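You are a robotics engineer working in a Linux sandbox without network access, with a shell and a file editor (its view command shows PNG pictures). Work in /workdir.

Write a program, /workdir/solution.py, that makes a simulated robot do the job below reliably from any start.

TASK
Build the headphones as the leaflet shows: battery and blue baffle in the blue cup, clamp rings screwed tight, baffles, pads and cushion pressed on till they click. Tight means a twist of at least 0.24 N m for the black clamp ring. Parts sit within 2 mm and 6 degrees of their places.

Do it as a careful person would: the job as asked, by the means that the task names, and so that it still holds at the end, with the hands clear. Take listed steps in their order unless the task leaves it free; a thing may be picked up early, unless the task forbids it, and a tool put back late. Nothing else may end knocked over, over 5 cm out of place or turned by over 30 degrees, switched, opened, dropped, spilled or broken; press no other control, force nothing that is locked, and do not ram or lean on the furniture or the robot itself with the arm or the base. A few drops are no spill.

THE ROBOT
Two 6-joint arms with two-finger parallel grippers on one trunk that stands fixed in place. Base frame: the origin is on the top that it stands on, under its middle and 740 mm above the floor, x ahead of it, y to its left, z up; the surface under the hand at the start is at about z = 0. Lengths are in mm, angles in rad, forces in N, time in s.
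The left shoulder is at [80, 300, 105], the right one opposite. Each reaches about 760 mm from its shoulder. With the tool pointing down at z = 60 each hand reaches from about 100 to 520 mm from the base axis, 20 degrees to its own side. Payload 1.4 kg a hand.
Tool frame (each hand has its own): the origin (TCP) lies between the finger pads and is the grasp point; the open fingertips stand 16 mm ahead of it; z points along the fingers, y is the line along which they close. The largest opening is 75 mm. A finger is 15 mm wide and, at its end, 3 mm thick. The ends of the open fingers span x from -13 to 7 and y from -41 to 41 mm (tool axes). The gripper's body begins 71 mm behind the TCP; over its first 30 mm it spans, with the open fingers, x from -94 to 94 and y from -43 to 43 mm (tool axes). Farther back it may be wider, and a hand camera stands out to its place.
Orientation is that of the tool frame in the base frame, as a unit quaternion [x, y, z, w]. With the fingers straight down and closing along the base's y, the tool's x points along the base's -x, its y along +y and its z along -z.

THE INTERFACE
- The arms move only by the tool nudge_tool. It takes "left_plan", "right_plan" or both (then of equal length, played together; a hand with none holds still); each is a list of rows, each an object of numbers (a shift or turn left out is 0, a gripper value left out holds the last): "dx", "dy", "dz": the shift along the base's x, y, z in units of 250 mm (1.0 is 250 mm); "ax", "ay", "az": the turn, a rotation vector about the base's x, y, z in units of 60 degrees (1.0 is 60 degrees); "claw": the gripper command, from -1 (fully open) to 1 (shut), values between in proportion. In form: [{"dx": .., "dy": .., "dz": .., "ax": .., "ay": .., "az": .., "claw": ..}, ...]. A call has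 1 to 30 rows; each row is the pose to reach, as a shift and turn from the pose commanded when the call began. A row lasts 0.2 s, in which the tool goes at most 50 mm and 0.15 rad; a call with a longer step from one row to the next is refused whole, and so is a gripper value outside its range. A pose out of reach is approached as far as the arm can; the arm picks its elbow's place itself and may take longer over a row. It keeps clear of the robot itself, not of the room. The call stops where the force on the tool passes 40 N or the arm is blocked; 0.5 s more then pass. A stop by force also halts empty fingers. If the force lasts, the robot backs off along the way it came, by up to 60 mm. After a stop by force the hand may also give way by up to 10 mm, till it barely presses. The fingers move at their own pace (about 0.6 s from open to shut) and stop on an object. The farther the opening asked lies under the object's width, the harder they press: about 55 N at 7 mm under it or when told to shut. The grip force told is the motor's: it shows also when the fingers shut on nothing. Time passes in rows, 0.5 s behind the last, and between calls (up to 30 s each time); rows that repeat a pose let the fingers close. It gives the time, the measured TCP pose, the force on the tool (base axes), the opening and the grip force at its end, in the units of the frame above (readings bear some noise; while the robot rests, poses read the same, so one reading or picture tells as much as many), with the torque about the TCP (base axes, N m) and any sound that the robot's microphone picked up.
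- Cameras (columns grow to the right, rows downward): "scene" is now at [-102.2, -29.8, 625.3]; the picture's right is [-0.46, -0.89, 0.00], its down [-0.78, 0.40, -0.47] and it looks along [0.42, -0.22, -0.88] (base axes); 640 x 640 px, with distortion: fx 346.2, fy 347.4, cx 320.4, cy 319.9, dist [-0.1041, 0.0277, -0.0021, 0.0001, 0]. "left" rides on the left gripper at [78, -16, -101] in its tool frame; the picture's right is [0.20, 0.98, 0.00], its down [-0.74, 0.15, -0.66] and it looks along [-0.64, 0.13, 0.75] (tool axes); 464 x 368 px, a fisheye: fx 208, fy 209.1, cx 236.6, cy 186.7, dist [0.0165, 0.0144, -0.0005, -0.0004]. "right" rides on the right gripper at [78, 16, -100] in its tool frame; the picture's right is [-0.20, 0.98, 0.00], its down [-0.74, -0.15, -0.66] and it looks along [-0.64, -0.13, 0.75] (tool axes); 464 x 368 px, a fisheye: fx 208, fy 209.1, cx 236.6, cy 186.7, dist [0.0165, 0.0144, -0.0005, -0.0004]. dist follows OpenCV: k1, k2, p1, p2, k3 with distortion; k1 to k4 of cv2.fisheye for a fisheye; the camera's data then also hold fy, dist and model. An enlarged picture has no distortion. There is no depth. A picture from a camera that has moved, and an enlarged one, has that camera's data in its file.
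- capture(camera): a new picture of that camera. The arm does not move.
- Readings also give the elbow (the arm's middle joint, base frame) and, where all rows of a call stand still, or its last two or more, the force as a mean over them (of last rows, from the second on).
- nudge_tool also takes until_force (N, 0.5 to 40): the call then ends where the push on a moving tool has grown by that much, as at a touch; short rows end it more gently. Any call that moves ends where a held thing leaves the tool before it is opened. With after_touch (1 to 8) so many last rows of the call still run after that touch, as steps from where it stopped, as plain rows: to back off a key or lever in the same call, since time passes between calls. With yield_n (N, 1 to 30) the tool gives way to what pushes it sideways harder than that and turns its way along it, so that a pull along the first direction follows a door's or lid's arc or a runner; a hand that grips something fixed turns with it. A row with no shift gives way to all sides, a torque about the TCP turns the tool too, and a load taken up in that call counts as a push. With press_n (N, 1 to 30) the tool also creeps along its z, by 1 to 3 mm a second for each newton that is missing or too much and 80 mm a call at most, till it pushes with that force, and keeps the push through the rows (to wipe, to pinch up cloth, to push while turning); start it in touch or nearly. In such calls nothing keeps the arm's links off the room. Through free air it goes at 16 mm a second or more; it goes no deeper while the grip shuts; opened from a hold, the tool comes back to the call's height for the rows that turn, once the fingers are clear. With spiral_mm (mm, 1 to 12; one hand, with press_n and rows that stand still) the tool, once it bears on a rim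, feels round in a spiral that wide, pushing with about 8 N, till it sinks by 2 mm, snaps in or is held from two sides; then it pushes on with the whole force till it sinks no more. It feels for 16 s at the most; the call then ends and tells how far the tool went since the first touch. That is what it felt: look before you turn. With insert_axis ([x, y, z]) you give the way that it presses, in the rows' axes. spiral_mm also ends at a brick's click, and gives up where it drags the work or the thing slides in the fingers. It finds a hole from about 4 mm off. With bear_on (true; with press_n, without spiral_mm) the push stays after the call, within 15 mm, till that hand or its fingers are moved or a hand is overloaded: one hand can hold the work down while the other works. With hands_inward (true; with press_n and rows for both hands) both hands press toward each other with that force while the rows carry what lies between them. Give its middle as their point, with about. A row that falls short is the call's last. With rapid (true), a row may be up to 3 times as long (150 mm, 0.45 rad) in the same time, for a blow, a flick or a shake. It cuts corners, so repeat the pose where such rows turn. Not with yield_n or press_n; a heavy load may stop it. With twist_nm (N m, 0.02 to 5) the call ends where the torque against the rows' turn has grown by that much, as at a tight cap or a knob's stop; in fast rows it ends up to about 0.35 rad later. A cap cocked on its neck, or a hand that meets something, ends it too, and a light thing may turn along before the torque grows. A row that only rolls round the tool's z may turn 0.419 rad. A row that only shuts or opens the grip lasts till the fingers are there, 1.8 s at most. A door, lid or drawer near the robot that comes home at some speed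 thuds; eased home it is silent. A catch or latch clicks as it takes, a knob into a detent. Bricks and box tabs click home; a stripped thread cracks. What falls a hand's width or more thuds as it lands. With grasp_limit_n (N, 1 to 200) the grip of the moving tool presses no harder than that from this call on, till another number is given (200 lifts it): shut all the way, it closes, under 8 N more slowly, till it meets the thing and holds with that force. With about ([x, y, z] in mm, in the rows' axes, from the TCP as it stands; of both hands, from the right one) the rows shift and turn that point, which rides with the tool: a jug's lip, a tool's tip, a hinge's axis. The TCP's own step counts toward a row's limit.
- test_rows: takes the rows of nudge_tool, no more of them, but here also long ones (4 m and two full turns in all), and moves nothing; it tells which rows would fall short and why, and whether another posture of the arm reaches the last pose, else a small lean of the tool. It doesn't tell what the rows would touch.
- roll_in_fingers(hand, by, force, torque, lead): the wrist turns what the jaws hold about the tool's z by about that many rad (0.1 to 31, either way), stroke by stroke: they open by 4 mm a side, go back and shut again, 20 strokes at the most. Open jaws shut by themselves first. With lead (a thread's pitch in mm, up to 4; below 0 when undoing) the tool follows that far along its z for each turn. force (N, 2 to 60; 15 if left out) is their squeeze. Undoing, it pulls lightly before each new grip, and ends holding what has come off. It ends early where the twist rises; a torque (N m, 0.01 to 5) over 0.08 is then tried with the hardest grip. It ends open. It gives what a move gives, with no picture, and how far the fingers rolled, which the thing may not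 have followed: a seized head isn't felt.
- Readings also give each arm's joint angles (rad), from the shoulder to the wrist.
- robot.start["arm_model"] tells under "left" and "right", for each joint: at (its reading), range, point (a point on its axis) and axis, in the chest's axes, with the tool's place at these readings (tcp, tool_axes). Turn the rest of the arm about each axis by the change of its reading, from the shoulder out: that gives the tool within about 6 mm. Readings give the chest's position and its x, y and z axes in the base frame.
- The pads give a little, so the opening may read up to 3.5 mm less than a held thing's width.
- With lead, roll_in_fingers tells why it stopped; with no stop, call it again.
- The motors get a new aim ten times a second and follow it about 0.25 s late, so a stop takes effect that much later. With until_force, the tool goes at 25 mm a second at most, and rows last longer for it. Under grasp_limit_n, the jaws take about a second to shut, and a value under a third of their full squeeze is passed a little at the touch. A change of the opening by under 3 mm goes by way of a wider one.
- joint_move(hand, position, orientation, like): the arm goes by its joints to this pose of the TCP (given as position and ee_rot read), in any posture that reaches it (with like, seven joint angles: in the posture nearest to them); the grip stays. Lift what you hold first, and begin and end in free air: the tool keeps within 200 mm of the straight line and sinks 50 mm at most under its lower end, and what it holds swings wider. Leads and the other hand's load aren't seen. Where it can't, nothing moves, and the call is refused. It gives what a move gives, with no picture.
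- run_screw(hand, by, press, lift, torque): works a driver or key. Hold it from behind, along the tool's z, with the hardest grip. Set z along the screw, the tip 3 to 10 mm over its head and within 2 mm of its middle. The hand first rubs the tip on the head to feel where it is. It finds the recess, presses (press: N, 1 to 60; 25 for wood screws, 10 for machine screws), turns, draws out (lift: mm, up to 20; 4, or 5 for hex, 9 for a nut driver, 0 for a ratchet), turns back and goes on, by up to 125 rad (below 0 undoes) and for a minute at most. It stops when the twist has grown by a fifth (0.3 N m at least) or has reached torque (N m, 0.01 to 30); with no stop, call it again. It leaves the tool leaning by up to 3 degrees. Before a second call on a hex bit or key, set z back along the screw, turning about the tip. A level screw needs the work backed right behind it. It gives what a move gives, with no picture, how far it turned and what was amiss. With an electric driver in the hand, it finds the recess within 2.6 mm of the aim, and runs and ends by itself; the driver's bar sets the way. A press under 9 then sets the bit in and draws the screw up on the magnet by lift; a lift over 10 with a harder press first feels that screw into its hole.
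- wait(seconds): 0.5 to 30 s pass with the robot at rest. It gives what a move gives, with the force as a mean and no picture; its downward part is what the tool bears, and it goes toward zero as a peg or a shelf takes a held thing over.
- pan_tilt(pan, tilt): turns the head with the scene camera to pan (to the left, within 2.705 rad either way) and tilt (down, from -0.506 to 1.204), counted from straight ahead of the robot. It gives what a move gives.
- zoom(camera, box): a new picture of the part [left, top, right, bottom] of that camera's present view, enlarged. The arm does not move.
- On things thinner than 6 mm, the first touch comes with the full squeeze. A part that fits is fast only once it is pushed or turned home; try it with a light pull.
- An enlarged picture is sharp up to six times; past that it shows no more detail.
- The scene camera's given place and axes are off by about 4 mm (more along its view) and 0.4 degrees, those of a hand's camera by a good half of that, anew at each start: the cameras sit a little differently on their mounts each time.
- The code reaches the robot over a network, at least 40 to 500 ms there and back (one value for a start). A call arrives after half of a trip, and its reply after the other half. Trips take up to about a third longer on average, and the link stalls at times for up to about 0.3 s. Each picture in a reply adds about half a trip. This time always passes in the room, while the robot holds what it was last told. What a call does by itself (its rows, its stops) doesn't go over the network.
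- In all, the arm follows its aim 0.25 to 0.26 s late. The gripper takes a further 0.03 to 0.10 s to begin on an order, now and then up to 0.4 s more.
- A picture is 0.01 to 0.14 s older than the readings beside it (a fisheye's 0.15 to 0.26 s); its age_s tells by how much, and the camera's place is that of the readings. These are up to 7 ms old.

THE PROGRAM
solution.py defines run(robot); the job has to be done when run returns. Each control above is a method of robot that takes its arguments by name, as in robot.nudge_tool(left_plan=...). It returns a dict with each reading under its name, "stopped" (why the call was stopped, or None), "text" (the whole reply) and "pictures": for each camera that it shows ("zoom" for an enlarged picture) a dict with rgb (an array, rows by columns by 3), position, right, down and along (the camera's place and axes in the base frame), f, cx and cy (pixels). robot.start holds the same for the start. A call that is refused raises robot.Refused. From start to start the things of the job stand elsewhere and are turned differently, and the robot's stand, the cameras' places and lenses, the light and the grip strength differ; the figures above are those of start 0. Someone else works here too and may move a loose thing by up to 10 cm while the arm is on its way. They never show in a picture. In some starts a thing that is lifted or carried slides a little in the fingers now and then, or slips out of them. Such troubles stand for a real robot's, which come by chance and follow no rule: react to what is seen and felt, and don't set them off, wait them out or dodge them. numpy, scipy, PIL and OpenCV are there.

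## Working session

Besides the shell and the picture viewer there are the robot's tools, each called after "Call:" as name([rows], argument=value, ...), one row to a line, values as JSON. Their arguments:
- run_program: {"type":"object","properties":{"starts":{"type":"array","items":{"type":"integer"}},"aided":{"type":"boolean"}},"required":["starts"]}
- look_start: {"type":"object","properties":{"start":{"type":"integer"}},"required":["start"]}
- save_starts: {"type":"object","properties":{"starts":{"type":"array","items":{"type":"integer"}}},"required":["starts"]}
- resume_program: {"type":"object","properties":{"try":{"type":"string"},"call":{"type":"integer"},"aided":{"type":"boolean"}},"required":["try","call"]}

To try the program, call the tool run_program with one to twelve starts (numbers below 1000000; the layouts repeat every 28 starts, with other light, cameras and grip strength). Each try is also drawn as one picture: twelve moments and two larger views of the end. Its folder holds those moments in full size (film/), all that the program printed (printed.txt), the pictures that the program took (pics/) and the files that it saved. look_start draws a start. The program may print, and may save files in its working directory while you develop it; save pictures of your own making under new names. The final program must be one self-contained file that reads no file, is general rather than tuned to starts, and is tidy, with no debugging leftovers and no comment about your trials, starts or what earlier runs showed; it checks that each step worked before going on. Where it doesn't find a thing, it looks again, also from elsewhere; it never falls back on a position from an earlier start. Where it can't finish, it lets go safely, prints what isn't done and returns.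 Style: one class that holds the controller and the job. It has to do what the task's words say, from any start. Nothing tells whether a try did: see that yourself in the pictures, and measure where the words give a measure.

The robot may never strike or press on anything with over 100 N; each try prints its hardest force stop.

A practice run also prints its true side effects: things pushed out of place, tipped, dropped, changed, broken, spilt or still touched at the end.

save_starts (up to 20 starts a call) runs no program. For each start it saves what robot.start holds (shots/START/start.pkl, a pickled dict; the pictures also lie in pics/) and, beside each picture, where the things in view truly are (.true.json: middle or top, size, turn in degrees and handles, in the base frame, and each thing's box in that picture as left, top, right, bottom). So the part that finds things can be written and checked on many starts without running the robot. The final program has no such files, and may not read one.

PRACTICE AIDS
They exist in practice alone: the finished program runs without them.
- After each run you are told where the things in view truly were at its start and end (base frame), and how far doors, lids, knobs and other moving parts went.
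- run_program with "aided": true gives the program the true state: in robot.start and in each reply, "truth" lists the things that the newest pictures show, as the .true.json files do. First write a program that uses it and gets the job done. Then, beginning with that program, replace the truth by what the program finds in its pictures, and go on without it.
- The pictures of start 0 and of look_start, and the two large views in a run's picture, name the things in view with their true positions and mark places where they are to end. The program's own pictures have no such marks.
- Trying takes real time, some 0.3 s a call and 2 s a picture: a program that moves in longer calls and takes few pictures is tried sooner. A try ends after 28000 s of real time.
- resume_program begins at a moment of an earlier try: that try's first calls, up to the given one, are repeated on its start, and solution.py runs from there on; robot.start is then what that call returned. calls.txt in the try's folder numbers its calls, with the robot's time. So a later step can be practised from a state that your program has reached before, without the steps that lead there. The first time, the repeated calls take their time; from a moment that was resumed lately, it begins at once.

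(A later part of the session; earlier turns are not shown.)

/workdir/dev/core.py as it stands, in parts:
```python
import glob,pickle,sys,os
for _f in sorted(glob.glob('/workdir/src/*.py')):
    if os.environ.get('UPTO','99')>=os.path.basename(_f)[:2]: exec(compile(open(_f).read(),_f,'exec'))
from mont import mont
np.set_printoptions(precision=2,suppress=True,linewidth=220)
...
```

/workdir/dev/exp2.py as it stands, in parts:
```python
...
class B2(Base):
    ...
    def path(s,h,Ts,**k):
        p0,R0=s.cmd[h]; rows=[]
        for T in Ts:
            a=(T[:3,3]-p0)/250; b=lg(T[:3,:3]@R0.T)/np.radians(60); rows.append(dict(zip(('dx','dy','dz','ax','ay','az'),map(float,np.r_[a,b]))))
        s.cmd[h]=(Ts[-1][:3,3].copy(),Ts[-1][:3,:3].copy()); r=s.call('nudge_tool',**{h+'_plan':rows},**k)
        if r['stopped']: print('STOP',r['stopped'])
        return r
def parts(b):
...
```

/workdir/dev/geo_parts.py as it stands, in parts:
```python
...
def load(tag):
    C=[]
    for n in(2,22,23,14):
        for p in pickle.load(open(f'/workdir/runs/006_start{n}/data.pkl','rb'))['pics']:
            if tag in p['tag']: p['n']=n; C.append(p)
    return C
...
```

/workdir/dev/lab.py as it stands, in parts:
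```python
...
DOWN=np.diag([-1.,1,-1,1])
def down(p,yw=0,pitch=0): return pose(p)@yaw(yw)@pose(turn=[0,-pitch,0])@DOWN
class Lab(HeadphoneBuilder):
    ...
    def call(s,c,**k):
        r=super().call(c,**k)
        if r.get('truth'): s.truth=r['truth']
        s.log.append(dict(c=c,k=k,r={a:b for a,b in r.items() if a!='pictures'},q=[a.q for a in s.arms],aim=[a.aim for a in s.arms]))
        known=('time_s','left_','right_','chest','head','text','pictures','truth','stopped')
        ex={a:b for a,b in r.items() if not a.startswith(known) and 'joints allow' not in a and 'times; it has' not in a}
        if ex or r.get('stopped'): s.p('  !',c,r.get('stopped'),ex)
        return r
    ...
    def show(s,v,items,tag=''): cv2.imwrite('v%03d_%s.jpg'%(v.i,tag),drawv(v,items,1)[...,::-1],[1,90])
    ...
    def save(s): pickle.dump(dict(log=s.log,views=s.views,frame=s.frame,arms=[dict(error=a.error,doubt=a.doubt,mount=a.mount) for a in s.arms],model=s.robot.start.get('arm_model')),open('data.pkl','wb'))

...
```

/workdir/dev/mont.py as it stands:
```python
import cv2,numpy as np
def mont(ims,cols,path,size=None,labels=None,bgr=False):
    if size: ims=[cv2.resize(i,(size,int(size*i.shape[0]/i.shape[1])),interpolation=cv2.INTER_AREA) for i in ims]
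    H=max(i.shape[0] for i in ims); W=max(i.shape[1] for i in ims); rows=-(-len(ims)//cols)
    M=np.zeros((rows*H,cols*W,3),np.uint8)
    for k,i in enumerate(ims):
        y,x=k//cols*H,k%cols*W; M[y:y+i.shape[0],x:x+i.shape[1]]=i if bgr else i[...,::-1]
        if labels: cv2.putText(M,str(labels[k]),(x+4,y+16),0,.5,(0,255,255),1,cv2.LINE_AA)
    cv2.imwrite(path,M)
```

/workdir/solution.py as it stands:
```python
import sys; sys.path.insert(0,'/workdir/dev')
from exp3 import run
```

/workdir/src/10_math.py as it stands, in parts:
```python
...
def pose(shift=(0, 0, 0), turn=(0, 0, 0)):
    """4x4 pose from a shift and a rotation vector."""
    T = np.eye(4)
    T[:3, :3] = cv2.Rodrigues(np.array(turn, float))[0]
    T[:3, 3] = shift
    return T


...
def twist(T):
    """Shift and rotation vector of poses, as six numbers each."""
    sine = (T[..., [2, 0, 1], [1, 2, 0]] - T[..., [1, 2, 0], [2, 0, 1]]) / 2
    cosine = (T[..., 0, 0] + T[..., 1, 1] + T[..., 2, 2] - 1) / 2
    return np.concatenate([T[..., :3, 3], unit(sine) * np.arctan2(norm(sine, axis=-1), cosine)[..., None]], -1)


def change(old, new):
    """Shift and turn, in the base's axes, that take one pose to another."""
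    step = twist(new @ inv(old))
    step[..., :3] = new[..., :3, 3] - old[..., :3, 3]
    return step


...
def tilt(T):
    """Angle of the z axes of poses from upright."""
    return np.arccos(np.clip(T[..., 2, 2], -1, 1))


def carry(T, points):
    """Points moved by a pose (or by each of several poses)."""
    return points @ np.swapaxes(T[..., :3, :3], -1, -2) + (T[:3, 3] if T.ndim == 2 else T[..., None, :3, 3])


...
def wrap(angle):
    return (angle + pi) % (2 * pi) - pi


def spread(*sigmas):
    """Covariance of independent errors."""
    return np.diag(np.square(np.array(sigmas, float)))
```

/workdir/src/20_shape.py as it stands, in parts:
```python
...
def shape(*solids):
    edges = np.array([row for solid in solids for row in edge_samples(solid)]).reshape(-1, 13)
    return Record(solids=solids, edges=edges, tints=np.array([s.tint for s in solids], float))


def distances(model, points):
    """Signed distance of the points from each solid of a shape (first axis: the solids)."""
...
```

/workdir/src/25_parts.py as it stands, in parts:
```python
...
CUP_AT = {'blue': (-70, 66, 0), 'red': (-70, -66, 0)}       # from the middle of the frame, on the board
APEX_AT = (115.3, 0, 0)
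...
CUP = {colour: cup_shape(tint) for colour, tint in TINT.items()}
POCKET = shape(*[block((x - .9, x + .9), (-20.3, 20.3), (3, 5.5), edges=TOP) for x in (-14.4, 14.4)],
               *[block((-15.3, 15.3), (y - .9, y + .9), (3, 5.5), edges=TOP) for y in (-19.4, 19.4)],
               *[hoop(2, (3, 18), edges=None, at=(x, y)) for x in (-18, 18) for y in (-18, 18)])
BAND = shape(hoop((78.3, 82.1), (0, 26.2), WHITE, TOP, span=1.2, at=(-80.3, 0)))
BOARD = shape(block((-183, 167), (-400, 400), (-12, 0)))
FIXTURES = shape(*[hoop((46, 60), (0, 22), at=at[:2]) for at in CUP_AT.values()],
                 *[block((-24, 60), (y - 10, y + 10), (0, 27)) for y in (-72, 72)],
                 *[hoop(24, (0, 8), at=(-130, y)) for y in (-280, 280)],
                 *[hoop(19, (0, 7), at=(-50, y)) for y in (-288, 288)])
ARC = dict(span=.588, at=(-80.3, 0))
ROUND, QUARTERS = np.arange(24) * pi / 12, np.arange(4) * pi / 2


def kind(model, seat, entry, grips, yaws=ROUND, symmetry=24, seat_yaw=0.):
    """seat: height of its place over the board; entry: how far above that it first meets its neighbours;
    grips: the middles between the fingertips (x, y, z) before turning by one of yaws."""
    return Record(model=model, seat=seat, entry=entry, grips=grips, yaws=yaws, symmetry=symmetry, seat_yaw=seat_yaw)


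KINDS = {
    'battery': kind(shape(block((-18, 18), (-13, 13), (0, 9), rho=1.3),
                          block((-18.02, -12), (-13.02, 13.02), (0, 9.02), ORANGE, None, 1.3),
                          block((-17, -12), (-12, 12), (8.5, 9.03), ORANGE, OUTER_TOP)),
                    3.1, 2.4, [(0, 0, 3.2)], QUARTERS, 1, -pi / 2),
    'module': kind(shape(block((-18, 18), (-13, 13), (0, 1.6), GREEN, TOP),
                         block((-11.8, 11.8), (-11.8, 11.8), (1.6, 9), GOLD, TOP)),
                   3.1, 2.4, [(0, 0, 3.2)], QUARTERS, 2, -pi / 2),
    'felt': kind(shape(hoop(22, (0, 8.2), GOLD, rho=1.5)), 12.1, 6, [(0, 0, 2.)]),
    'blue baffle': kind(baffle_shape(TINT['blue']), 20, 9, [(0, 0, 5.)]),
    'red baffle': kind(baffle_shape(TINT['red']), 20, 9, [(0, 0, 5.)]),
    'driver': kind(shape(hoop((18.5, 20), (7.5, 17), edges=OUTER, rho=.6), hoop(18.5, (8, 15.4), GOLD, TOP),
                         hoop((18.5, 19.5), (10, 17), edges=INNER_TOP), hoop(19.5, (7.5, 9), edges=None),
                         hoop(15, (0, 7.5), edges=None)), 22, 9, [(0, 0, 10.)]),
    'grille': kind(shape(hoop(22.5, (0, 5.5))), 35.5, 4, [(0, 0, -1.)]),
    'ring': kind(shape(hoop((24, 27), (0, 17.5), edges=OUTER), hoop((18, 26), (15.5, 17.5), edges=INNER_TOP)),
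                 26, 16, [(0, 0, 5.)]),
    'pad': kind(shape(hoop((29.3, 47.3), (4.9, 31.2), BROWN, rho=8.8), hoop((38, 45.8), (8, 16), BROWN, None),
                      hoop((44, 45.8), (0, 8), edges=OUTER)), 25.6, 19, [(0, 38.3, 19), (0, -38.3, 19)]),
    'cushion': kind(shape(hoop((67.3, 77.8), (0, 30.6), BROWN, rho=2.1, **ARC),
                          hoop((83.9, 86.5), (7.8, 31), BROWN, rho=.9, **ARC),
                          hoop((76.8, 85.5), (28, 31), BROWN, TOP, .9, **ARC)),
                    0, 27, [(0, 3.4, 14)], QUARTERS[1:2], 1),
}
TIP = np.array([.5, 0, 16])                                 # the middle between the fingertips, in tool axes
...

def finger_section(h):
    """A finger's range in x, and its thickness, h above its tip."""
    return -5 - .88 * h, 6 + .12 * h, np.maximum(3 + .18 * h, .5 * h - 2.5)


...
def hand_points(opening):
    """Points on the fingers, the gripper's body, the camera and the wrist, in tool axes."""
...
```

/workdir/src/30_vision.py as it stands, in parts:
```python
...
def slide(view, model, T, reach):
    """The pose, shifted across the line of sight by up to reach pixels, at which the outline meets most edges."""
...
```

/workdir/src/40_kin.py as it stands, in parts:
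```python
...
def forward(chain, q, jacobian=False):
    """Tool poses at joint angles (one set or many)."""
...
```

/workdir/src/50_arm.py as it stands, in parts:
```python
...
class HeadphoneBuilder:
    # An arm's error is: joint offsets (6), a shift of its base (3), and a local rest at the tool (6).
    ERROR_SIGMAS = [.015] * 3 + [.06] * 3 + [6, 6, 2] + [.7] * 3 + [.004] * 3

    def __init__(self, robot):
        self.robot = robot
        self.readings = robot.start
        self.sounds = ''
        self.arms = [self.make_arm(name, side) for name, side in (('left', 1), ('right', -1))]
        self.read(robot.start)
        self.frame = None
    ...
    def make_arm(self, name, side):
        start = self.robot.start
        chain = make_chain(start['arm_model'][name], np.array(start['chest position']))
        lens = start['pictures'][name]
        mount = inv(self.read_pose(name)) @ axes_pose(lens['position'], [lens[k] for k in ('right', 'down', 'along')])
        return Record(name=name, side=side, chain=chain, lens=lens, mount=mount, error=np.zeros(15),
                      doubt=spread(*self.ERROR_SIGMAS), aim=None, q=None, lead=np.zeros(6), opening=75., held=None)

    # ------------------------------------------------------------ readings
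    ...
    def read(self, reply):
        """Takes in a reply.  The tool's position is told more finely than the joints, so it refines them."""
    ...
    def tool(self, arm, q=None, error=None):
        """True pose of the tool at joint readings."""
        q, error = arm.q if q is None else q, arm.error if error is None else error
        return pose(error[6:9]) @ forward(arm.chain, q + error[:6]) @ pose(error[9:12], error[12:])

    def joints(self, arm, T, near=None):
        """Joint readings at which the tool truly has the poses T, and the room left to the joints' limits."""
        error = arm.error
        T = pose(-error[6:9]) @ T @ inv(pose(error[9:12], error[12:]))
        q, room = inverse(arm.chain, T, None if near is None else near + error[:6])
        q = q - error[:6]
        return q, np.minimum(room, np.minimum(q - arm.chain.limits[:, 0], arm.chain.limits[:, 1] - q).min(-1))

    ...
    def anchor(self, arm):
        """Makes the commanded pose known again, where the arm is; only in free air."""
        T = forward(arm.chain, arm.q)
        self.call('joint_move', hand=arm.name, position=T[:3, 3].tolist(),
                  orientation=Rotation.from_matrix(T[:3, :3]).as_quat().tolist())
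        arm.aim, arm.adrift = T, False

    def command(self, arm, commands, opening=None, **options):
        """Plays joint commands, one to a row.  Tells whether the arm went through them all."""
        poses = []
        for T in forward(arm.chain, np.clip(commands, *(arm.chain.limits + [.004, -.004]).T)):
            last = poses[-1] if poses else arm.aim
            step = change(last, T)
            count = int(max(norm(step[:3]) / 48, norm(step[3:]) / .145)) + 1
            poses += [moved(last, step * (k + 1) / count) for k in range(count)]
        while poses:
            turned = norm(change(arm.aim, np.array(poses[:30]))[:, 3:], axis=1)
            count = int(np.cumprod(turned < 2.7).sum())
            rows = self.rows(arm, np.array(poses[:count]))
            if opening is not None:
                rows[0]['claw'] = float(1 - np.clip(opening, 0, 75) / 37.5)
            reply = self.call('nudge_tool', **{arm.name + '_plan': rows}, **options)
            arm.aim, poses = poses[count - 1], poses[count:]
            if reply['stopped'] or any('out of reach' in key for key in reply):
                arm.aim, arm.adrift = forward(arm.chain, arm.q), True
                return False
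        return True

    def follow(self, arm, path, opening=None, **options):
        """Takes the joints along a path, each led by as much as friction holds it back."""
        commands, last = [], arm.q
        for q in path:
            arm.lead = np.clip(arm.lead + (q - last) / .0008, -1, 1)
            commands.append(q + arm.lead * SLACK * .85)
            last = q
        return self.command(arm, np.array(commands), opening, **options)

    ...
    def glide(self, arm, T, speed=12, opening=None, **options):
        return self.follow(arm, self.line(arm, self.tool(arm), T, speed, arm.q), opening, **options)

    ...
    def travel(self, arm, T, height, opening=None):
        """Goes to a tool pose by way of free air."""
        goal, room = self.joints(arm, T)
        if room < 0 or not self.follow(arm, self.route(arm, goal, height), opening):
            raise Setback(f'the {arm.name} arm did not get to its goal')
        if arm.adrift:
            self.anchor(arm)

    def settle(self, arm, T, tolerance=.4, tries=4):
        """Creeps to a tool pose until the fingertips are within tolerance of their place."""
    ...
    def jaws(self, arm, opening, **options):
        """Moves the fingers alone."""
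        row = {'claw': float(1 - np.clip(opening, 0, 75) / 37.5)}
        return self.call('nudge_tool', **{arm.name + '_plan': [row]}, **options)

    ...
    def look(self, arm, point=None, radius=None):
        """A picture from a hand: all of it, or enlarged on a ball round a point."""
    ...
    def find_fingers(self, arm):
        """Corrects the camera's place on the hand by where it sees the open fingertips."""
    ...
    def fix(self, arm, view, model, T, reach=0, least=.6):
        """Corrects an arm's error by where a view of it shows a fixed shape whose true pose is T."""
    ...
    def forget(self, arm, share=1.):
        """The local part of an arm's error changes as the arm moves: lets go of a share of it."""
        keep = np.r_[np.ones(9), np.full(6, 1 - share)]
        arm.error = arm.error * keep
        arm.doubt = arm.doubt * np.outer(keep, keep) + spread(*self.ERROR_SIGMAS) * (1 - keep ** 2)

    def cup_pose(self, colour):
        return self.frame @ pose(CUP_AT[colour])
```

```bash
cd /workdir/src
python3 - <<'E'
s=open('50_arm.py').read()
s=s.replace("ERROR_SIGMAS = [.015] * 3 + [.06] * 3 + [6, 6, 2] + [.7] * 3 + [.004] * 3","ERROR_SIGMAS = [.015] * 3 + [.05] * 3 + [5, 5, 3] + [.7] * 3 + [.003] * 3")
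s=s.replace('''        return Record(name=name, side=side, chain=chain, lens=lens, mount=mount, error=np.zeros(15),
                      doubt=spread(*self.ERROR_SIGMAS), aim=None, q=None, lead=np.zeros(6), opening=75., held=None)
''','''        tie = np.eye(15)                    # the base shift makes up for most of what the offsets do to the tool
        tie[6:9, :6] = -forward(chain, chain.at, True)[1][:3]
        return Record(name=name, side=side, chain=chain, lens=lens, mount=mount, error=np.zeros(15),
                      doubt=tie @ spread(*self.ERROR_SIGMAS) @ tie.T, aim=None, adrift=True, q=None,
                      lead=np.zeros(6), opening=75., held=None)
''')
s=s.replace("SLACK * .85","SLACK * .7")
open('50_arm.py','w').write(s)
s=open('25_parts.py').read()
s=s.replace('''def kind(model, seat, entry, grips, yaws=ROUND, symmetry=24, seat_yaw=0.):
    """seat: height of its place over the board; entry: how far above that it first meets its neighbours;
    grips: the middles between the fingertips (x, y, z) before turning by one of yaws."""
    return Record(model=model, seat=seat, entry=entry, grips=grips, yaws=yaws, symmetry=symmetry, seat_yaw=seat_yaw)
''','''def kind(model, seat, entry, grips, symmetry=24, seat_yaw=0.):
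    """seat: height of its place over the board; entry: how far above that it may first touch something;
    grips: (pose of the point between the fingertips, whose y they close along; width gripped)."""
    box = np.array([f(model.edges[:, :3] + s * model.edges[:, 12:], axis=0) for f, s in ((np.min, -1), (np.max, 1))])
    return Record(model=model, seat=seat, entry=entry, grips=grips, symmetry=symmetry, seat_yaw=seat_yaw,
                  middle=box.mean(0), radius=(box[1] - box[0])[:2].max() / 2, height=box[1, 2])


def across(widths, *heights):
    """Grips through the middle of a part, along its y and then along its x."""
    return [(pose((0, 0, z)) @ yaw(k * pi / 2), w) for z in heights for k, w in enumerate(widths)]
''')
s=s.replace("ROUND, QUARTERS = np.arange(24) * pi / 12, np.arange(4) * pi / 2\n","")
s=s.replace("3.1, 2.4, [(0, 0, 3.2)], QUARTERS, 1, -pi / 2)","3.1, 2.4, across((26, 36, 26, 36), 3.2), 1, -pi / 2)")
s=s.replace("3.1, 2.4, [(0, 0, 3.2)], QUARTERS, 2, -pi / 2)","3.1, 2.4, across((23.6, 23.6), 3.2), 2, -pi / 2)")
s=s.replace("12.1, 6, [(0, 0, 2.)])","12.1, 6, across([44], 2))")
s=s.replace("20, 9, [(0, 0, 5.)])","20, 9, across([47], 5.2))")
s=s.replace("22, 9, [(0, 0, 10.)])","22, 9, across([40], 10.5))")
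s=s.replace("35.5, 4, [(0, 0, -1.)])","35.5, 4, across([45], -1.5))")
s=s.replace("26, 16, [(0, 0, 5.)])","26, 16, across([54], 5))")
s=s.replace("25.6, 19, [(0, 38.3, 19), (0, -38.3, 19)])","25.6, 19,\n                [(pose((0, y, 19)), 18) for y in (38.3, -38.3)])")
s=s.replace("0, 27, [(0, 3.4, 14)], QUARTERS[1:2], 1)","0, 27, [(pose((-80.3, 0, 14)) @ yaw(a) @ pose((76.9, 0, 0)) @ yaw(b), 19.2)\n                            for a in (0, -.25, .25) for b in (pi / 2, -pi / 2)], 1)")
s=s.replace('''def finger_section(h):''','''def grip_pose(grip, pitch):
    """Pose of the tool at a grip, leaning by pitch about the closing line, its lowest corner at the grip's height."""
    return grip @ pose((0, 0, 5.5 * abs(np.sin(pitch))), (0, pi - pitch, 0)) @ pose(-TIP)


def finger_section(h):''')
open('25_parts.py','w').write(s)
E
cat > 60_plan.py <<'E'
    # ------------------------------------------------------------ planning

    def seat_pose(self, part, colour):
        at = CUP_AT[colour] if colour else APEX_AT
        return self.frame @ pose(at) @ pose((0, 0, part.kind.seat), (0, 0, part.kind.seat_yaw))

    def obstacles(self, but=None):
        """Shapes and poses of everything on the board."""
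        things = [(FIXTURES, self.frame), (BAND, self.frame @ pose(APEX_AT))]
        things += [(model, self.cup_pose(colour)) for colour in CUP for model in (CUP[colour], POCKET)]
        return things + [(part.kind.model, part.pose) for part in self.parts if part is not but]

    def clearance(self, points, but=None):
        """Least distances of sets of points from the table and the board, and from the things on them."""
        ground = np.minimum(points[..., 2], distances(BOARD, carry(inv(self.frame), points))[0]).min(-1)
        gaps = np.full(points.shape[:-1], 20.)
        low = points[..., 2] < 100
        for model, T in self.obstacles(but):
            local = carry(inv(T), points[low])
            near = norm(local[:, :2], axis=1) < model.reach + 20
            gap = np.full(len(local), 20.)
            gap[near] = distances(model, local[near]).min(0)
            gaps[low] = np.minimum(gaps[low], gap)
        return ground, gaps.min(-1)

    def strain(self, arm, poses, rise, opening, but=None, snug=False):
        """How awkward tool poses are to take, coming from rise mm higher (inf: impossible)."""
        q, room = self.joints(arm, poses)
        room = np.minimum(room, self.joints(arm, pose((0, 0, rise)) @ poses, q)[1])
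        cost = np.full(len(poses), np.inf)
        ok = room > .04
        if ok.any():
            points = carry(poses[ok], hand_points(opening))
            ground, gap = self.clearance(points, but)
            near = norm(points[..., :2] - arm.chain.base, axis=-1).min(-1)
            out = norm(poses[ok, :2, 3] - arm.chain.base, axis=-1)
            cost[ok] = np.where((ground > .5) & (gap > (.2 if snug else 1.2)) & (near > 45), 0, np.inf)
            cost[ok] += (np.maximum(0, 6 - gap) / (4 if snug else 2)) ** 2 + (np.maximum(0, 130 - near) / 30) ** 2
            cost[ok] += (np.maximum(0, .25 - room[ok]) / .15) ** 2 + (tilt(poses[ok] @ pose(turn=(pi, 0, 0))) / .4) ** 2
            cost[ok] += (np.maximum(0, out - 380) / 80) ** 2 + (q[ok, 5] / 2.5) ** 2
        return cost

    def turns(self, part):
        """The turns that leave a part as it is."""
        return np.array([yaw(2 * pi * k / part.kind.symmetry) for k in range(part.kind.symmetry)])

    def options(self, part, goal, pitches, arms=None):
        """Ways to pick a part up and set it down at goal, best first."""
        turns, found = self.turns(part), []
        for arm in arms or self.arms:
            for grip, width in part.kind.grips:
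                holds = np.array([turn @ grip_pose(grip, pitch) for pitch in pitches for turn in turns])
                picks = self.strain(arm, part.pose @ holds, 40, width + 10, part).reshape(len(pitches), -1)
                if picks.min() < np.inf:
                    places = self.strain(arm, goal @ holds, part.kind.entry + 14, width + 3, part, True)
                    costs = (picks + places.reshape(len(pitches), -1).min(1, keepdims=True)).ravel()
                    found += [Record(arm=arm, hold=hold, width=width, cost=cost)
                              for hold, cost in zip(holds, costs) if cost < np.inf]
        return sorted(found, key=lambda option: option.cost)

E
python3 - <<'E'
s=open('20_shape.py').read()
s=s.replace("    return Record(solids=solids, edges=edges, tints=np.array([s.tint for s in solids], float))","    reach = max(norm(s.at) + norm(abs(s.box[:1 if s.round else 2]).max(1)) for s in solids)\n    return Record(solids=solids, edges=edges, tints=np.array([s.tint for s in solids], float), reach=reach)")
open('20_shape.py','w').write(s)
E
cd ../dev; cat > exp4.py <<'E'
from lab import *
NAMES={'battery':'battery','module':'module','felt':'felt','blue baffle':'blue baffle','red baffle':'red baffle','driver':'driver','grille':'grille','clamp':'ring','ear pad':'pad','cushion':'cushion'}
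D6=np.array([1,1,1,57.3,57.3,57.3])
class X(Lab):
    def setup(b):
        T=b.robot.start['truth']; F=[t for t in T if 'frame' in t['name']][0]['centre']; b.frame=pose([F[0],F[1],12])
        for t in T:
            for k,n in NAMES.items():
                if k in t['name']:
                    K=KINDS[n]; P=pose(t['centre'])@yaw(np.radians(t['yaw'])+(pi/2 if n=='cushion' else 0))@pose([-K.middle[0],0,-t['size'][2]/2])
                    b.parts.append(Record(name=n,kind=K,pose=P,tilt=t['tilt'],done=False))
        for a in b.arms: b.anchor(a); a.ready=False
    def calibrate(b,arm):
        cs=sorted(CUP,key=lambda c:norm(b.cup_pose(c)[:2,3]-arm.chain.base))
        ok=False
        for k,(colour,yw,pitch,h) in enumerate([(cs[0],0,0,85),(cs[1],.7,.3,75),(cs[0],-.9,0,70)]):
            C=b.cup_pose(colour); az=np.arctan2(*(C[:2,3]-arm.chain.base)[::-1]); T=down(C[:3,3]+[0,0,h],az+yw,pitch); T=pose(T[:3,:3]@[-(h-60)*.4,0,0])@T
            if b.joints(arm,T)[1]<.05: continue
            b.travel(arm,T,100,75)
            if not ok: ok=b.find_fingers(arm)
            b.forget(arm); v=b.look(arm,C[:3,3]+[0,0,22],80 if k==0 else 58); b.fix(arm,v,CUP[colour],C,100 if k==0 else 40)
        arm.ready=True; b.p('cal',ok,arm.error*([57]*6+[1]*6+[57]*3))
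    def locate(b,v,part,T,sig,reach,tries=1):
        m=part.kind.model; prior=spread(*sig[:5],sig[5] if part.kind.symmetry<24 else 1e-4); rng=np.random.default_rng(1)
        T1=slide(v,m,T,reach) if reach else T
        S=[T1]+[T1@pose(rng.normal(size=3)*.7,rng.normal(size=3)*np.sqrt(np.diag(prior))[3:]*.7) for _ in range(tries-1)]
        f=max((fit(v,m,s,prior,mean=T,most=150) for s in S),key=lambda f:f.score)
        return fit(v,m,f.pose,prior,(3,2,1.5),mean=T)
    def pick(b,part,goal,pitches=(0,-.2,.2,-.4,.4,-.6,.6)):
        o=b.options(part,goal,pitches)[0]; arm=o.arm; K=part.kind
        if not arm.ready: b.calibrate(arm)
        other=[a for a in b.arms if a is not arm][0]
        if abs(b.tool(other)[1,3])<380: b.travel(other,down([250,other.side*450,120],other.side*.67),120)
        G=part.pose@o.hold; b.travel(arm,pose([0,0,40])@G,100,75); b.tag=part.name
        v=b.look(arm,carry(part.pose,K.middle),K.radius+22); f=b.locate(v,part,part.pose,(6,6,2,.02,.02,.1),50,5); b.show(v,[(K.model,f.pose)],'see')
        b.p('see',part.name,arm.name,'%.2f %.2f'%(o.cost,f.score),change(part.pose,f.pose)*D6); part.pose=f.pose
        G=part.pose@o.hold; b.glide(arm,pose([0,0,10])@G,15,o.width+10); b.glide(arm,G,4); b.settle(arm,G,1,2); T=b.tool(arm)
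        b.p(' at',twist(inv(G)@T)*D6); b.jaws(arm,0); H=inv(b.tool(arm))@part.pose; b.p(' grip',arm.opening,b.readings[arm.name+'_finger_force'],twist(inv(T)@b.tool(arm))*D6)
        b.glide(arm,pose([0,0,20])@b.tool(arm),8); arm.held=H; b.inhand(arm,part); return arm,o
    def inhand(b,arm,part,v=None):
        K=part.kind; P=b.tool(arm)@arm.held; own=v is None
        if own: v=b.look(arm,carry(P,K.middle),K.radius+12)
        f=b.locate(v,part,P,(1.5,1.5,1.5,.04,.04,.04),12 if own else 0,5 if own else 2); b.p(' held %.2f'%f.score,twist(inv(P)@f.pose)*D6)
        if own: b.show(v,[(K.model,f.pose)],'held')
        if f.score>.4: arm.held=inv(b.tool(arm))@f.pose
    def sight(b,arm,part,colour,tag,share=.5):
        C=b.cup_pose(colour); K=part.kind; b.forget(arm,share); v=b.look(arm,C[:3,3]+[0,0,28],56); b.inhand(arm,part,v)
        P=b.tool(arm)@arm.held; Pi=inv(P); v.blockers.append(lambda p:distances(K.model,carry(Pi,p)).min(0)-.5); T=b.tool(arm)
        ok=b.fix(arm,v,CUP[colour],C,20 if share==1 else 0); P=b.tool(arm)@arm.held
        b.p(' fix',ok,change(T,b.tool(arm))*D6); v.blockers=[]; b.show(v,[(CUP[colour],C),(K.model,P)],tag)
        return b.off(part,colour,P)
    def off(b,part,colour,P):
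        S=b.seat_pose(part,colour); t=twist(inv(S)@P)
        if part.kind.symmetry==24: R=inv(S)@P; t[3:]=np.cross([0,0,1],R[:3,2])
        elif part.kind.symmetry==2: t[5]=wrap(2*np.arctan2((inv(S)@P)[1,0],(inv(S)@P)[0,0]))/2
        return t*D6
    def aimfor(b,arm,part,colour,near=False):
        S=b.seat_pose(part,colour)
        if near:
            R=inv(S)@b.tool(arm)@arm.held; a=np.arctan2(R[1,0],R[0,0]); n=part.kind.symmetry
            return S@yaw(a if n==24 else round(a*n/2/pi)*2*pi/n)@inv(arm.held)
        Ts=S@b.turns(part)@inv(arm.held); c=b.strain(arm,pose([0,0,1.5])@Ts,part.kind.entry+14,arm.opening+3,part,True); b.p(' place cost',c.min())
        return Ts[c.argmin()]
    def over(b,arm,part,colour):
        T=b.aimfor(arm,part,colour); up=max(part.kind.entry+6,0); b.travel(arm,pose([0,0,up])@T,95)
        b.p('over',b.sight(arm,part,colour,'over',1)); return b.aimfor(arm,part,colour,True)
    def state(b,arm,part,colour,tag): b.p(tag,b.off(part,colour,b.tool(arm)@arm.held),'F',b.readings[arm.name+'_force'],arm.opening)
    def wiggle(b,arm,T,z0,z1,r0,r1,n=24,per=5.):
        q=b.joints(arm,np.array([pose([0,0,z])@T for z in np.linspace(z0,z1,n)]),arm.q)[0]; J=forward(arm.chain,q[0],True)[1]; lev=norm(J[:2,3:5],axis=0)
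        a=np.arange(n)*2*pi/per; r=np.linspace(r0,r1,n); w=np.zeros((n,6)); w[:,3]=np.cos(a)*(r/lev[0]+.005); w[:,4]=np.sin(a)*(r/lev[1]+.004); w[-1]=0
        lead=np.clip((q[-1]-q[0])/.002,-1,1)*SLACK*.7*[1,1,1,0,0,1]; b.command(arm,q+w+lead); arm.lead=lead/SLACK/.7
def run(robot):
    b=X(robot)
    try:
        b.setup()
        for name,colour in(('battery','blue'),('module','red')):
            part=[p for p in b.parts if p.name==name][0]
            if part.tilt: continue
            arm,o=b.pick(part,b.seat_pose(part,colour)); T=b.over(arm,part,colour); e=part.kind.entry; rng=np.random.default_rng(b.n)
            for k,mode in enumerate(('plain','plain','wig','wig','wig','spiral')):
                T=b.aimfor(arm,part,colour,True); b.glide(arm,pose([0,0,e+3])@T,4); b.sight(arm,part,colour,'pre'); T=b.aimfor(arm,part,colour,True)
                if k>2: a=rng.uniform(0,7); T=pose([1.5*np.cos(a),1.5*np.sin(a),0])@T
                b.settle(arm,pose([0,0,e+2])@T,.5,2); b.state(arm,part,colour,'PRE '+mode)
                if mode=='plain': b.glide(arm,pose([0,0,-1.5])@T,1.5)
                if mode=='wig': b.wiggle(arm,T,e+1,-1.5,.5,3)
                if mode=='spiral':
                    r=b.call('nudge_tool',**{arm.name+'_plan':[{}]*3},press_n=6,spiral_mm=4,insert_axis=[0,0,-1]); b.p(r['text'][-600:]); arm.aim=forward(arm.chain,arm.q); arm.adrift=True
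                b.state(arm,part,colour,'POST'); b.p('SEEN',b.sight(arm,part,colour,'post'))
            b.jaws(arm,arm.opening+6); b.glide(arm,pose([0,0,30])@b.tool(arm),8); part.pose=b.seat_pose(part,colour); b.anchor(arm)
    except Exception: b.p(traceback.format_exc())
    finally: b.save()
E
sed -i s/exp3/exp4/ ../solution.py; mkdir -p /tmp/x_start2; cd /tmp/x_start2; python3 - <<'E'
import sys; sys.path.insert(0,'/workdir/dev')
from exp4 import *
import json
for n in(2,0,9):
    s=pickle.load(open(f'/workdir/shots/{n}/start.pkl','rb')); s['truth']=json.load(open(f'/workdir/shots/{n}/pics/000_scene.true.json'))['things']
    b=X(Record(start=s,joint_move=lambda **k:s)); b.setup()
    for p in b.parts:
        t=time.time(); o=b.options(p,b.seat_pose(p,None if p.name=='cushion' else 'blue'),(0,-.2,.2,-.4,.4,-.6,.6)); print(p.name,p.tilt,len(o),o and (o[0].arm.name,round(o[0].cost,1),round(tilt(o[0].hold@DOWN),1)),end='; ')
    print(time.time()-t)
E
```

```text
Traceback (most recent call last):
  File "<stdin>", line 2, in <module>
  File "/workdir/dev/exp4.py", line 1, in <module>
    from lab import *
  File "/workdir/dev/lab.py", line 1, in <module>
    from core import *
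  File "/workdir/dev/core.py", line 3, in <module>
    if os.environ.get('UPTO','99')>=os.path.basename(_f)[:2]: exec(compile(open(_f).read(),_f,'exec'))
                                                                   ~~~~~~~^^^^^^^^^^^^^^^^^^^^^^^^^^^
  File "/workdir/src/60_plan.py", line 3
    def seat_pose(self, part, colour):
IndentationError: unexpected indent
```

```bash
cd /workdir/dev; python3 - <<'E'
s=open('core.py').read()
a=s.index("for _f in"); b=s.index("from mont")
s=s[:a]+"_src=''.join(open(f).read() for f in sorted(glob.glob('/workdir/src/*.py')))\nimport linecache; linecache.cache['SRC']=(len(_src),None,_src.splitlines(True),'SRC'); exec(compile(_src,'SRC','exec'))\n"+s[b:]
open('core.py','w').write(s)
E
cd /tmp/x_start2; cat > /tmp/t.py <<'E'
import sys; sys.path.insert(0,'/workdir/dev')
from exp4 import *
import json
for n in(2,0,9):
    s=pickle.load(open(f'/workdir/shots/{n}/start.pkl','rb')); s['truth']=json.load(open(f'/workdir/shots/{n}/pics/000_scene.true.json'))['things']; s.setdefault('text','')
    b=X(Record(start=s,joint_move=lambda **k:s)); b.setup()
    for p in b.parts:
        t=time.time(); o=b.options(p,b.seat_pose(p,None if p.name=='cushion' else 'blue'),(0,-.2,.2,-.4,.4,-.6,.6)); print(p.name,p.tilt,len(o),o and (o[0].arm.name,'%.1f %.1f'%(o[0].cost,tilt(o[0].hold@DOWN))),end='; ')
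    print(time.time()-t)
E
python3 /tmp/t.py
```

```text
battery 0 10 ('left', '2.1 0.0'); module 0 5 ('right', '4.2 0.2'); felt 0 2 ('left', '7.5 0.0'); driver 0 98 ('left', '0.0 0.0'); grille 0 103 ('left', '0.0 0.0'); felt 0 128 ('left', '1.1 0.2'); driver 0 66 ('right', '3.5 0.2'); grille 0 92 ('right', '3.0 0.2'); blue baffle 12 170 ('left', '0.0 0.0'); ring 0 84 ('left', '0.0 0.0'); pad 0 169 ('left', '0.0 0.0'); red baffle 0 142 ('left', '1.7 0.2'); ring 13 4 ('right', '5.2 0.4'); pad 10 134 ('right', '2.4 0.2'); cushion 91 3 ('right', '6.4 0.4'); 0.08047151565551758
battery 0 12 ('right', '2.0 0.0'); module 0 11 ('right', '1.9 0.2'); felt 0 64 ('right', '4.8 0.4'); driver 40 135 ('right', '0.1 0.0'); grille 0 118 ('right', '0.8 0.0'); felt 0 41 ('right', '1.8 0.2'); driver 43 95 ('right', '0.0 0.0'); grille 0 90 ('right', '0.0 0.0'); blue baffle 0 118 ('right', '0.0 0.0'); ring 0 52 ('left', '5.4 0.4'); pad 0 148 ('right', '0.6 0.0'); red baffle 17 57 ('right', '3.9 0.2'); ring 0 67 ('right', '1.0 0.2'); pad 0 157 ('right', '0.1 0.0'); cushion 0 33 ('right', '0.9 0.0'); 0.09514713287353516
battery 0 8 ('left', '3.3 0.0'); module 0 5 ('left', '2.1 0.2'); felt 22 0 []; driver 0 96 ('left', '0.0 0.0'); grille 0 94 ('left', '0.0 0.0'); felt 0 85 ('left', '0.3 0.0'); driver 41 68 ('left', '1.4 0.2'); grille 0 56 ('left', '2.8 0.2'); blue baffle 0 73 ('left', '2.0 0.2'); ring 0 96 ('left', '0.0 0.0'); pad 0 159 ('left', '0.1 0.0'); red baffle 0 86 ('left', '0.4 0.0'); ring 0 20 ('left', '9.5 0.6'); pad 0 96 ('left', '2.1 0.2'); cushion 0 0 []; 0.07274532318115234
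```

Call:
run_program(starts=[2,0,9,4], aided=true)

```text
start 2: the program ran to its end; ended at 96 s after 56 calls; force stops 0; side effects: none; picture: runs/009_start2/film.png
truly, at the start (base frame, mm): pouch battery middle [228.0, 215.0, 17.0], turned -86.0 degrees; radio module middle [376.0, -297.0, 17.0], turned 75.0 degrees; felt disc middle [159.0, 228.0, 4.0], turned 141.0 degrees; gold driver middle [321.0, 276.0, 20.0], turned -94.0 degrees; steel grille middle [308.0, 353.0, 19.0], turned -90.0 degrees; felt disc middle [59.0, -142.0, 4.0], turned -51.0 degrees; gold driver middle [454.0, -211.0, 20.0], turned -102.0 degrees; steel grille middle [308.0, -223.0, 19.0], turned -90.0 degrees; blue baffle middle [171.0, 39.0, 14.0], turned -140.0 degrees; black clamp ring middle [429.0, 387.0, 20.0], turned -70.0 degrees; brown ear pad middle [424.0, 269.0, 27.0], turned 31.0 degrees; red baffle middle [234.0, -137.0, 18.0], turned -11.0 degrees; black clamp ring middle [537.0, -204.0, 14.0], turned -144.0 degrees; brown ear pad middle [481.0, -348.0, 23.0], turned -147.0 degrees; headband cushion middle [332.0, -354.0, 20.0], turned -128.0 degrees; headphone frame middle [358.0, 65.0, 28.0], turned -90.0 degrees
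truly, at the end (base frame, mm): pouch battery middle [289.0, 131.0, 20.0], turned -90.0 degrees; radio module middle [376.0, -297.0, 17.0], turned 75.0 degrees; felt disc middle [159.0, 228.0, 4.0], turned 141.0 degrees; gold driver middle [321.0, 276.0, 20.0], turned -94.0 degrees; steel grille middle [308.0, 353.0, 19.0], turned -90.0 degrees; felt disc middle [59.0, -142.0, 4.0], turned -51.0 degrees; gold driver middle [454.0, -211.0, 20.0], turned -102.0 degrees; steel grille middle [308.0, -223.0, 19.0], turned -90.0 degrees; blue baffle middle [171.0, 39.0, 14.0], turned -140.0 degrees; black clamp ring middle [429.0, 387.0, 20.0], turned -70.0 degrees; brown ear pad middle [424.0, 269.0, 27.0], turned 31.0 degrees; red baffle middle [234.0, -137.0, 18.0], turned -11.0 degrees; black clamp ring middle [537.0, -204.0, 14.0], turned -144.0 degrees; brown ear pad middle [481.0, -348.0, 23.0], turned -147.0 degrees; headband cushion middle [332.0, -354.0, 20.0], turned -128.0 degrees; headphone frame middle [358.0, 65.0, 28.0], turned -90.0 degrees

start 0: the program ran to its end; ended at 17 s after 10 calls; force stops 0; side effects: none; picture: runs/009_start0/film.png
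truly, at the start (base frame, mm): pouch battery middle [228.0, -85.0, 17.0], turned -86.0 degrees; radio module middle [116.0, -478.0, 5.0], turned -71.0 degrees; felt disc middle [360.0, 124.0, 16.0], turned 75.0 degrees; gold driver middle [178.0, 72.0, 13.0], turned -75.0 degrees; steel grille middle [308.0, 53.0, 19.0], turned -90.0 degrees; felt disc middle [483.0, -510.0, 16.0], turned 173.0 degrees; gold driver middle [179.0, -602.0, 13.0], turned 138.0 degrees; steel grille middle [308.0, -523.0, 19.0], turned -90.0 degrees; blue baffle middle [318.0, -47.0, 18.0], turned -90.0 degrees; black clamp ring middle [442.0, 74.0, 20.0], turned -153.0 degrees; brown ear pad middle [434.0, -45.0, 27.0], turned -90.0 degrees; red baffle middle [186.0, -273.0, 17.0], turned 89.0 degrees; black clamp ring middle [401.0, -574.0, 20.0], turned 81.0 degrees; brown ear pad middle [434.0, -425.0, 27.0], turned -90.0 degrees; headband cushion middle [304.0, -621.0, 28.0], turned -147.0 degrees; headphone frame middle [358.0, -235.0, 28.0], turned -90.0 degrees
truly, at the end (base frame, mm): pouch battery middle [228.0, -85.0, 17.0], turned -86.0 degrees; radio module middle [116.0, -478.0, 5.0], turned -71.0 degrees; felt disc middle [360.0, 124.0, 16.0], turned 75.0 degrees; gold driver middle [178.0, 72.0, 13.0], turned -75.0 degrees; steel grille middle [308.0, 53.0, 19.0], turned -90.0 degrees; felt disc middle [483.0, -510.0, 16.0], turned 173.0 degrees; gold driver middle [179.0, -602.0, 13.0], turned 138.0 degrees; steel grille middle [308.0, -523.0, 19.0], turned -90.0 degrees; blue baffle middle [318.0, -47.0, 18.0], turned -90.0 degrees; black clamp ring middle [442.0, 74.0, 20.0], turned -153.0 degrees; brown ear pad middle [434.0, -45.0, 27.0], turned -90.0 degrees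; red baffle middle [186.0, -273.0, 17.0], turned 89.0 degrees; black clamp ring middle [401.0, -574.0, 20.0], turned 81.0 degrees; brown ear pad middle [434.0, -425.0, 27.0], turned -90.0 degrees; headphone frame middle [358.0, -235.0, 28.0], turned -90.0 degrees; grey work board middle [350.0, -235.0, 16.0], turned -90.0 degrees

start 9: the program ran to its end; ended at 18 s after 10 calls; force stops 0; side effects: none; picture: runs/009_start9/film.png
truly, at the start (base frame, mm): pouch battery middle [228.0, 315.0, 17.0], turned -86.0 degrees; radio module middle [214.0, 142.0, 17.0], turned -92.0 degrees; felt disc middle [178.0, 214.0, 12.0], turned -78.0 degrees; gold driver middle [249.0, 522.0, 20.0], turned 23.0 degrees; steel grille middle [308.0, 453.0, 19.0], turned -90.0 degrees; felt disc middle [138.0, 12.0, 4.0], turned -168.0 degrees; gold driver middle [179.0, -138.0, 13.0], turned -166.0 degrees; steel grille middle [308.0, -123.0, 19.0], turned -90.0 degrees; blue baffle middle [63.0, 447.0, 6.0], turned -45.0 degrees; black clamp ring middle [335.0, 338.0, 20.0], turned 93.0 degrees; brown ear pad middle [419.0, 468.0, 27.0], turned -103.0 degrees; red baffle middle [318.0, -23.0, 18.0], turned -90.0 degrees; black clamp ring middle [400.0, -151.0, 20.0], turned -76.0 degrees; brown ear pad middle [434.0, -25.0, 27.0], turned -90.0 degrees; headband cushion middle [468.0, -212.0, 28.0], turned 88.0 degrees; headphone frame middle [358.0, 165.0, 28.0], turned -90.0 degrees
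truly, at the end (base frame, mm): pouch battery middle [228.0, 315.0, 17.0], turned -86.0 degrees; radio module middle [214.0, 142.0, 17.0], turned -92.0 degrees; felt disc middle [178.0, 214.0, 12.0], turned -78.0 degrees; gold driver middle [249.0, 522.0, 20.0], turned 23.0 degrees; steel grille middle [308.0, 453.0, 19.0], turned -90.0 degrees; felt disc middle [138.0, 12.0, 4.0], turned -168.0 degrees; gold driver middle [179.0, -138.0, 13.0], turned -166.0 degrees; steel grille middle [308.0, -123.0, 19.0], turned -90.0 degrees; blue baffle middle [63.0, 447.0, 6.0], turned -45.0 degrees; black clamp ring middle [335.0, 338.0, 20.0], turned 93.0 degrees; brown ear pad middle [419.0, 468.0, 27.0], turned -103.0 degrees; red baffle middle [318.0, -23.0, 18.0], turned -90.0 degrees; black clamp ring middle [400.0, -151.0, 20.0], turned -76.0 degrees; brown ear pad middle [434.0, -25.0, 27.0], turned -90.0 degrees; headband cushion middle [468.0, -212.0, 28.0], turned 88.0 degrees; headphone frame middle [358.0, 165.0, 28.0], turned -90.0 degrees

start 4: the program ran to its end; ended at 119 s after 59 calls; force stops 0; side effects: none; picture: runs/009_start4/film.png
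truly, at the start (base frame, mm): pouch battery middle [228.0, 215.0, 17.0], turned -86.0 degrees; radio module middle [140.0, -44.0, 5.0], turned -41.0 degrees; felt disc middle [215.0, 294.0, 16.0], turned 149.0 degrees; gold driver middle [361.0, 441.0, 20.0], turned -140.0 degrees; steel grille middle [308.0, 353.0, 19.0], turned -90.0 degrees; felt disc middle [127.0, -162.0, 4.0], turned 55.0 degrees; gold driver middle [422.0, -326.0, 20.0], turned 92.0 degrees; steel grille middle [308.0, -223.0, 19.0], turned -90.0 degrees; blue baffle middle [169.0, 112.0, 13.0], turned 61.0 degrees; black clamp ring middle [297.0, 280.0, 20.0], turned -76.0 degrees; brown ear pad middle [487.0, 382.0, 27.0], turned 172.0 degrees; red baffle middle [318.0, -123.0, 18.0], turned -90.0 degrees; black clamp ring middle [265.0, -320.0, 20.0], turned 73.0 degrees; brown ear pad middle [434.0, -125.0, 27.0], turned -90.0 degrees; headband cushion middle [495.0, -256.0, 28.0], turned -92.0 degrees; headphone frame middle [358.0, 65.0, 28.0], turned -90.0 degrees
truly, at the end (base frame, mm): pouch battery middle [288.0, 134.0, 21.0], turned -90.0 degrees; radio module middle [140.0, -44.0, 5.0], turned -41.0 degrees; felt disc middle [215.0, 294.0, 16.0], turned 149.0 degrees; gold driver middle [361.0, 441.0, 20.0], turned -140.0 degrees; steel grille middle [308.0, 353.0, 19.0], turned -90.0 degrees; felt disc middle [127.0, -162.0, 4.0], turned 55.0 degrees; gold driver middle [422.0, -326.0, 20.0], turned 92.0 degrees; steel grille middle [308.0, -223.0, 19.0], turned -90.0 degrees; blue baffle middle [169.0, 112.0, 13.0], turned 61.0 degrees; black clamp ring middle [297.0, 280.0, 20.0], turned -76.0 degrees; brown ear pad middle [487.0, 382.0, 27.0], turned 172.0 degrees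; red baffle middle [318.0, -123.0, 18.0], turned -90.0 degrees; black clamp ring middle [265.0, -320.0, 20.0], turned 73.0 degrees; brown ear pad middle [434.0, -125.0, 27.0], turned -90.0 degrees; headband cushion middle [495.0, -256.0, 28.0], turned -92.0 degrees; headphone frame middle [357.0, 65.0, 28.0], turned -90.0 degrees
```

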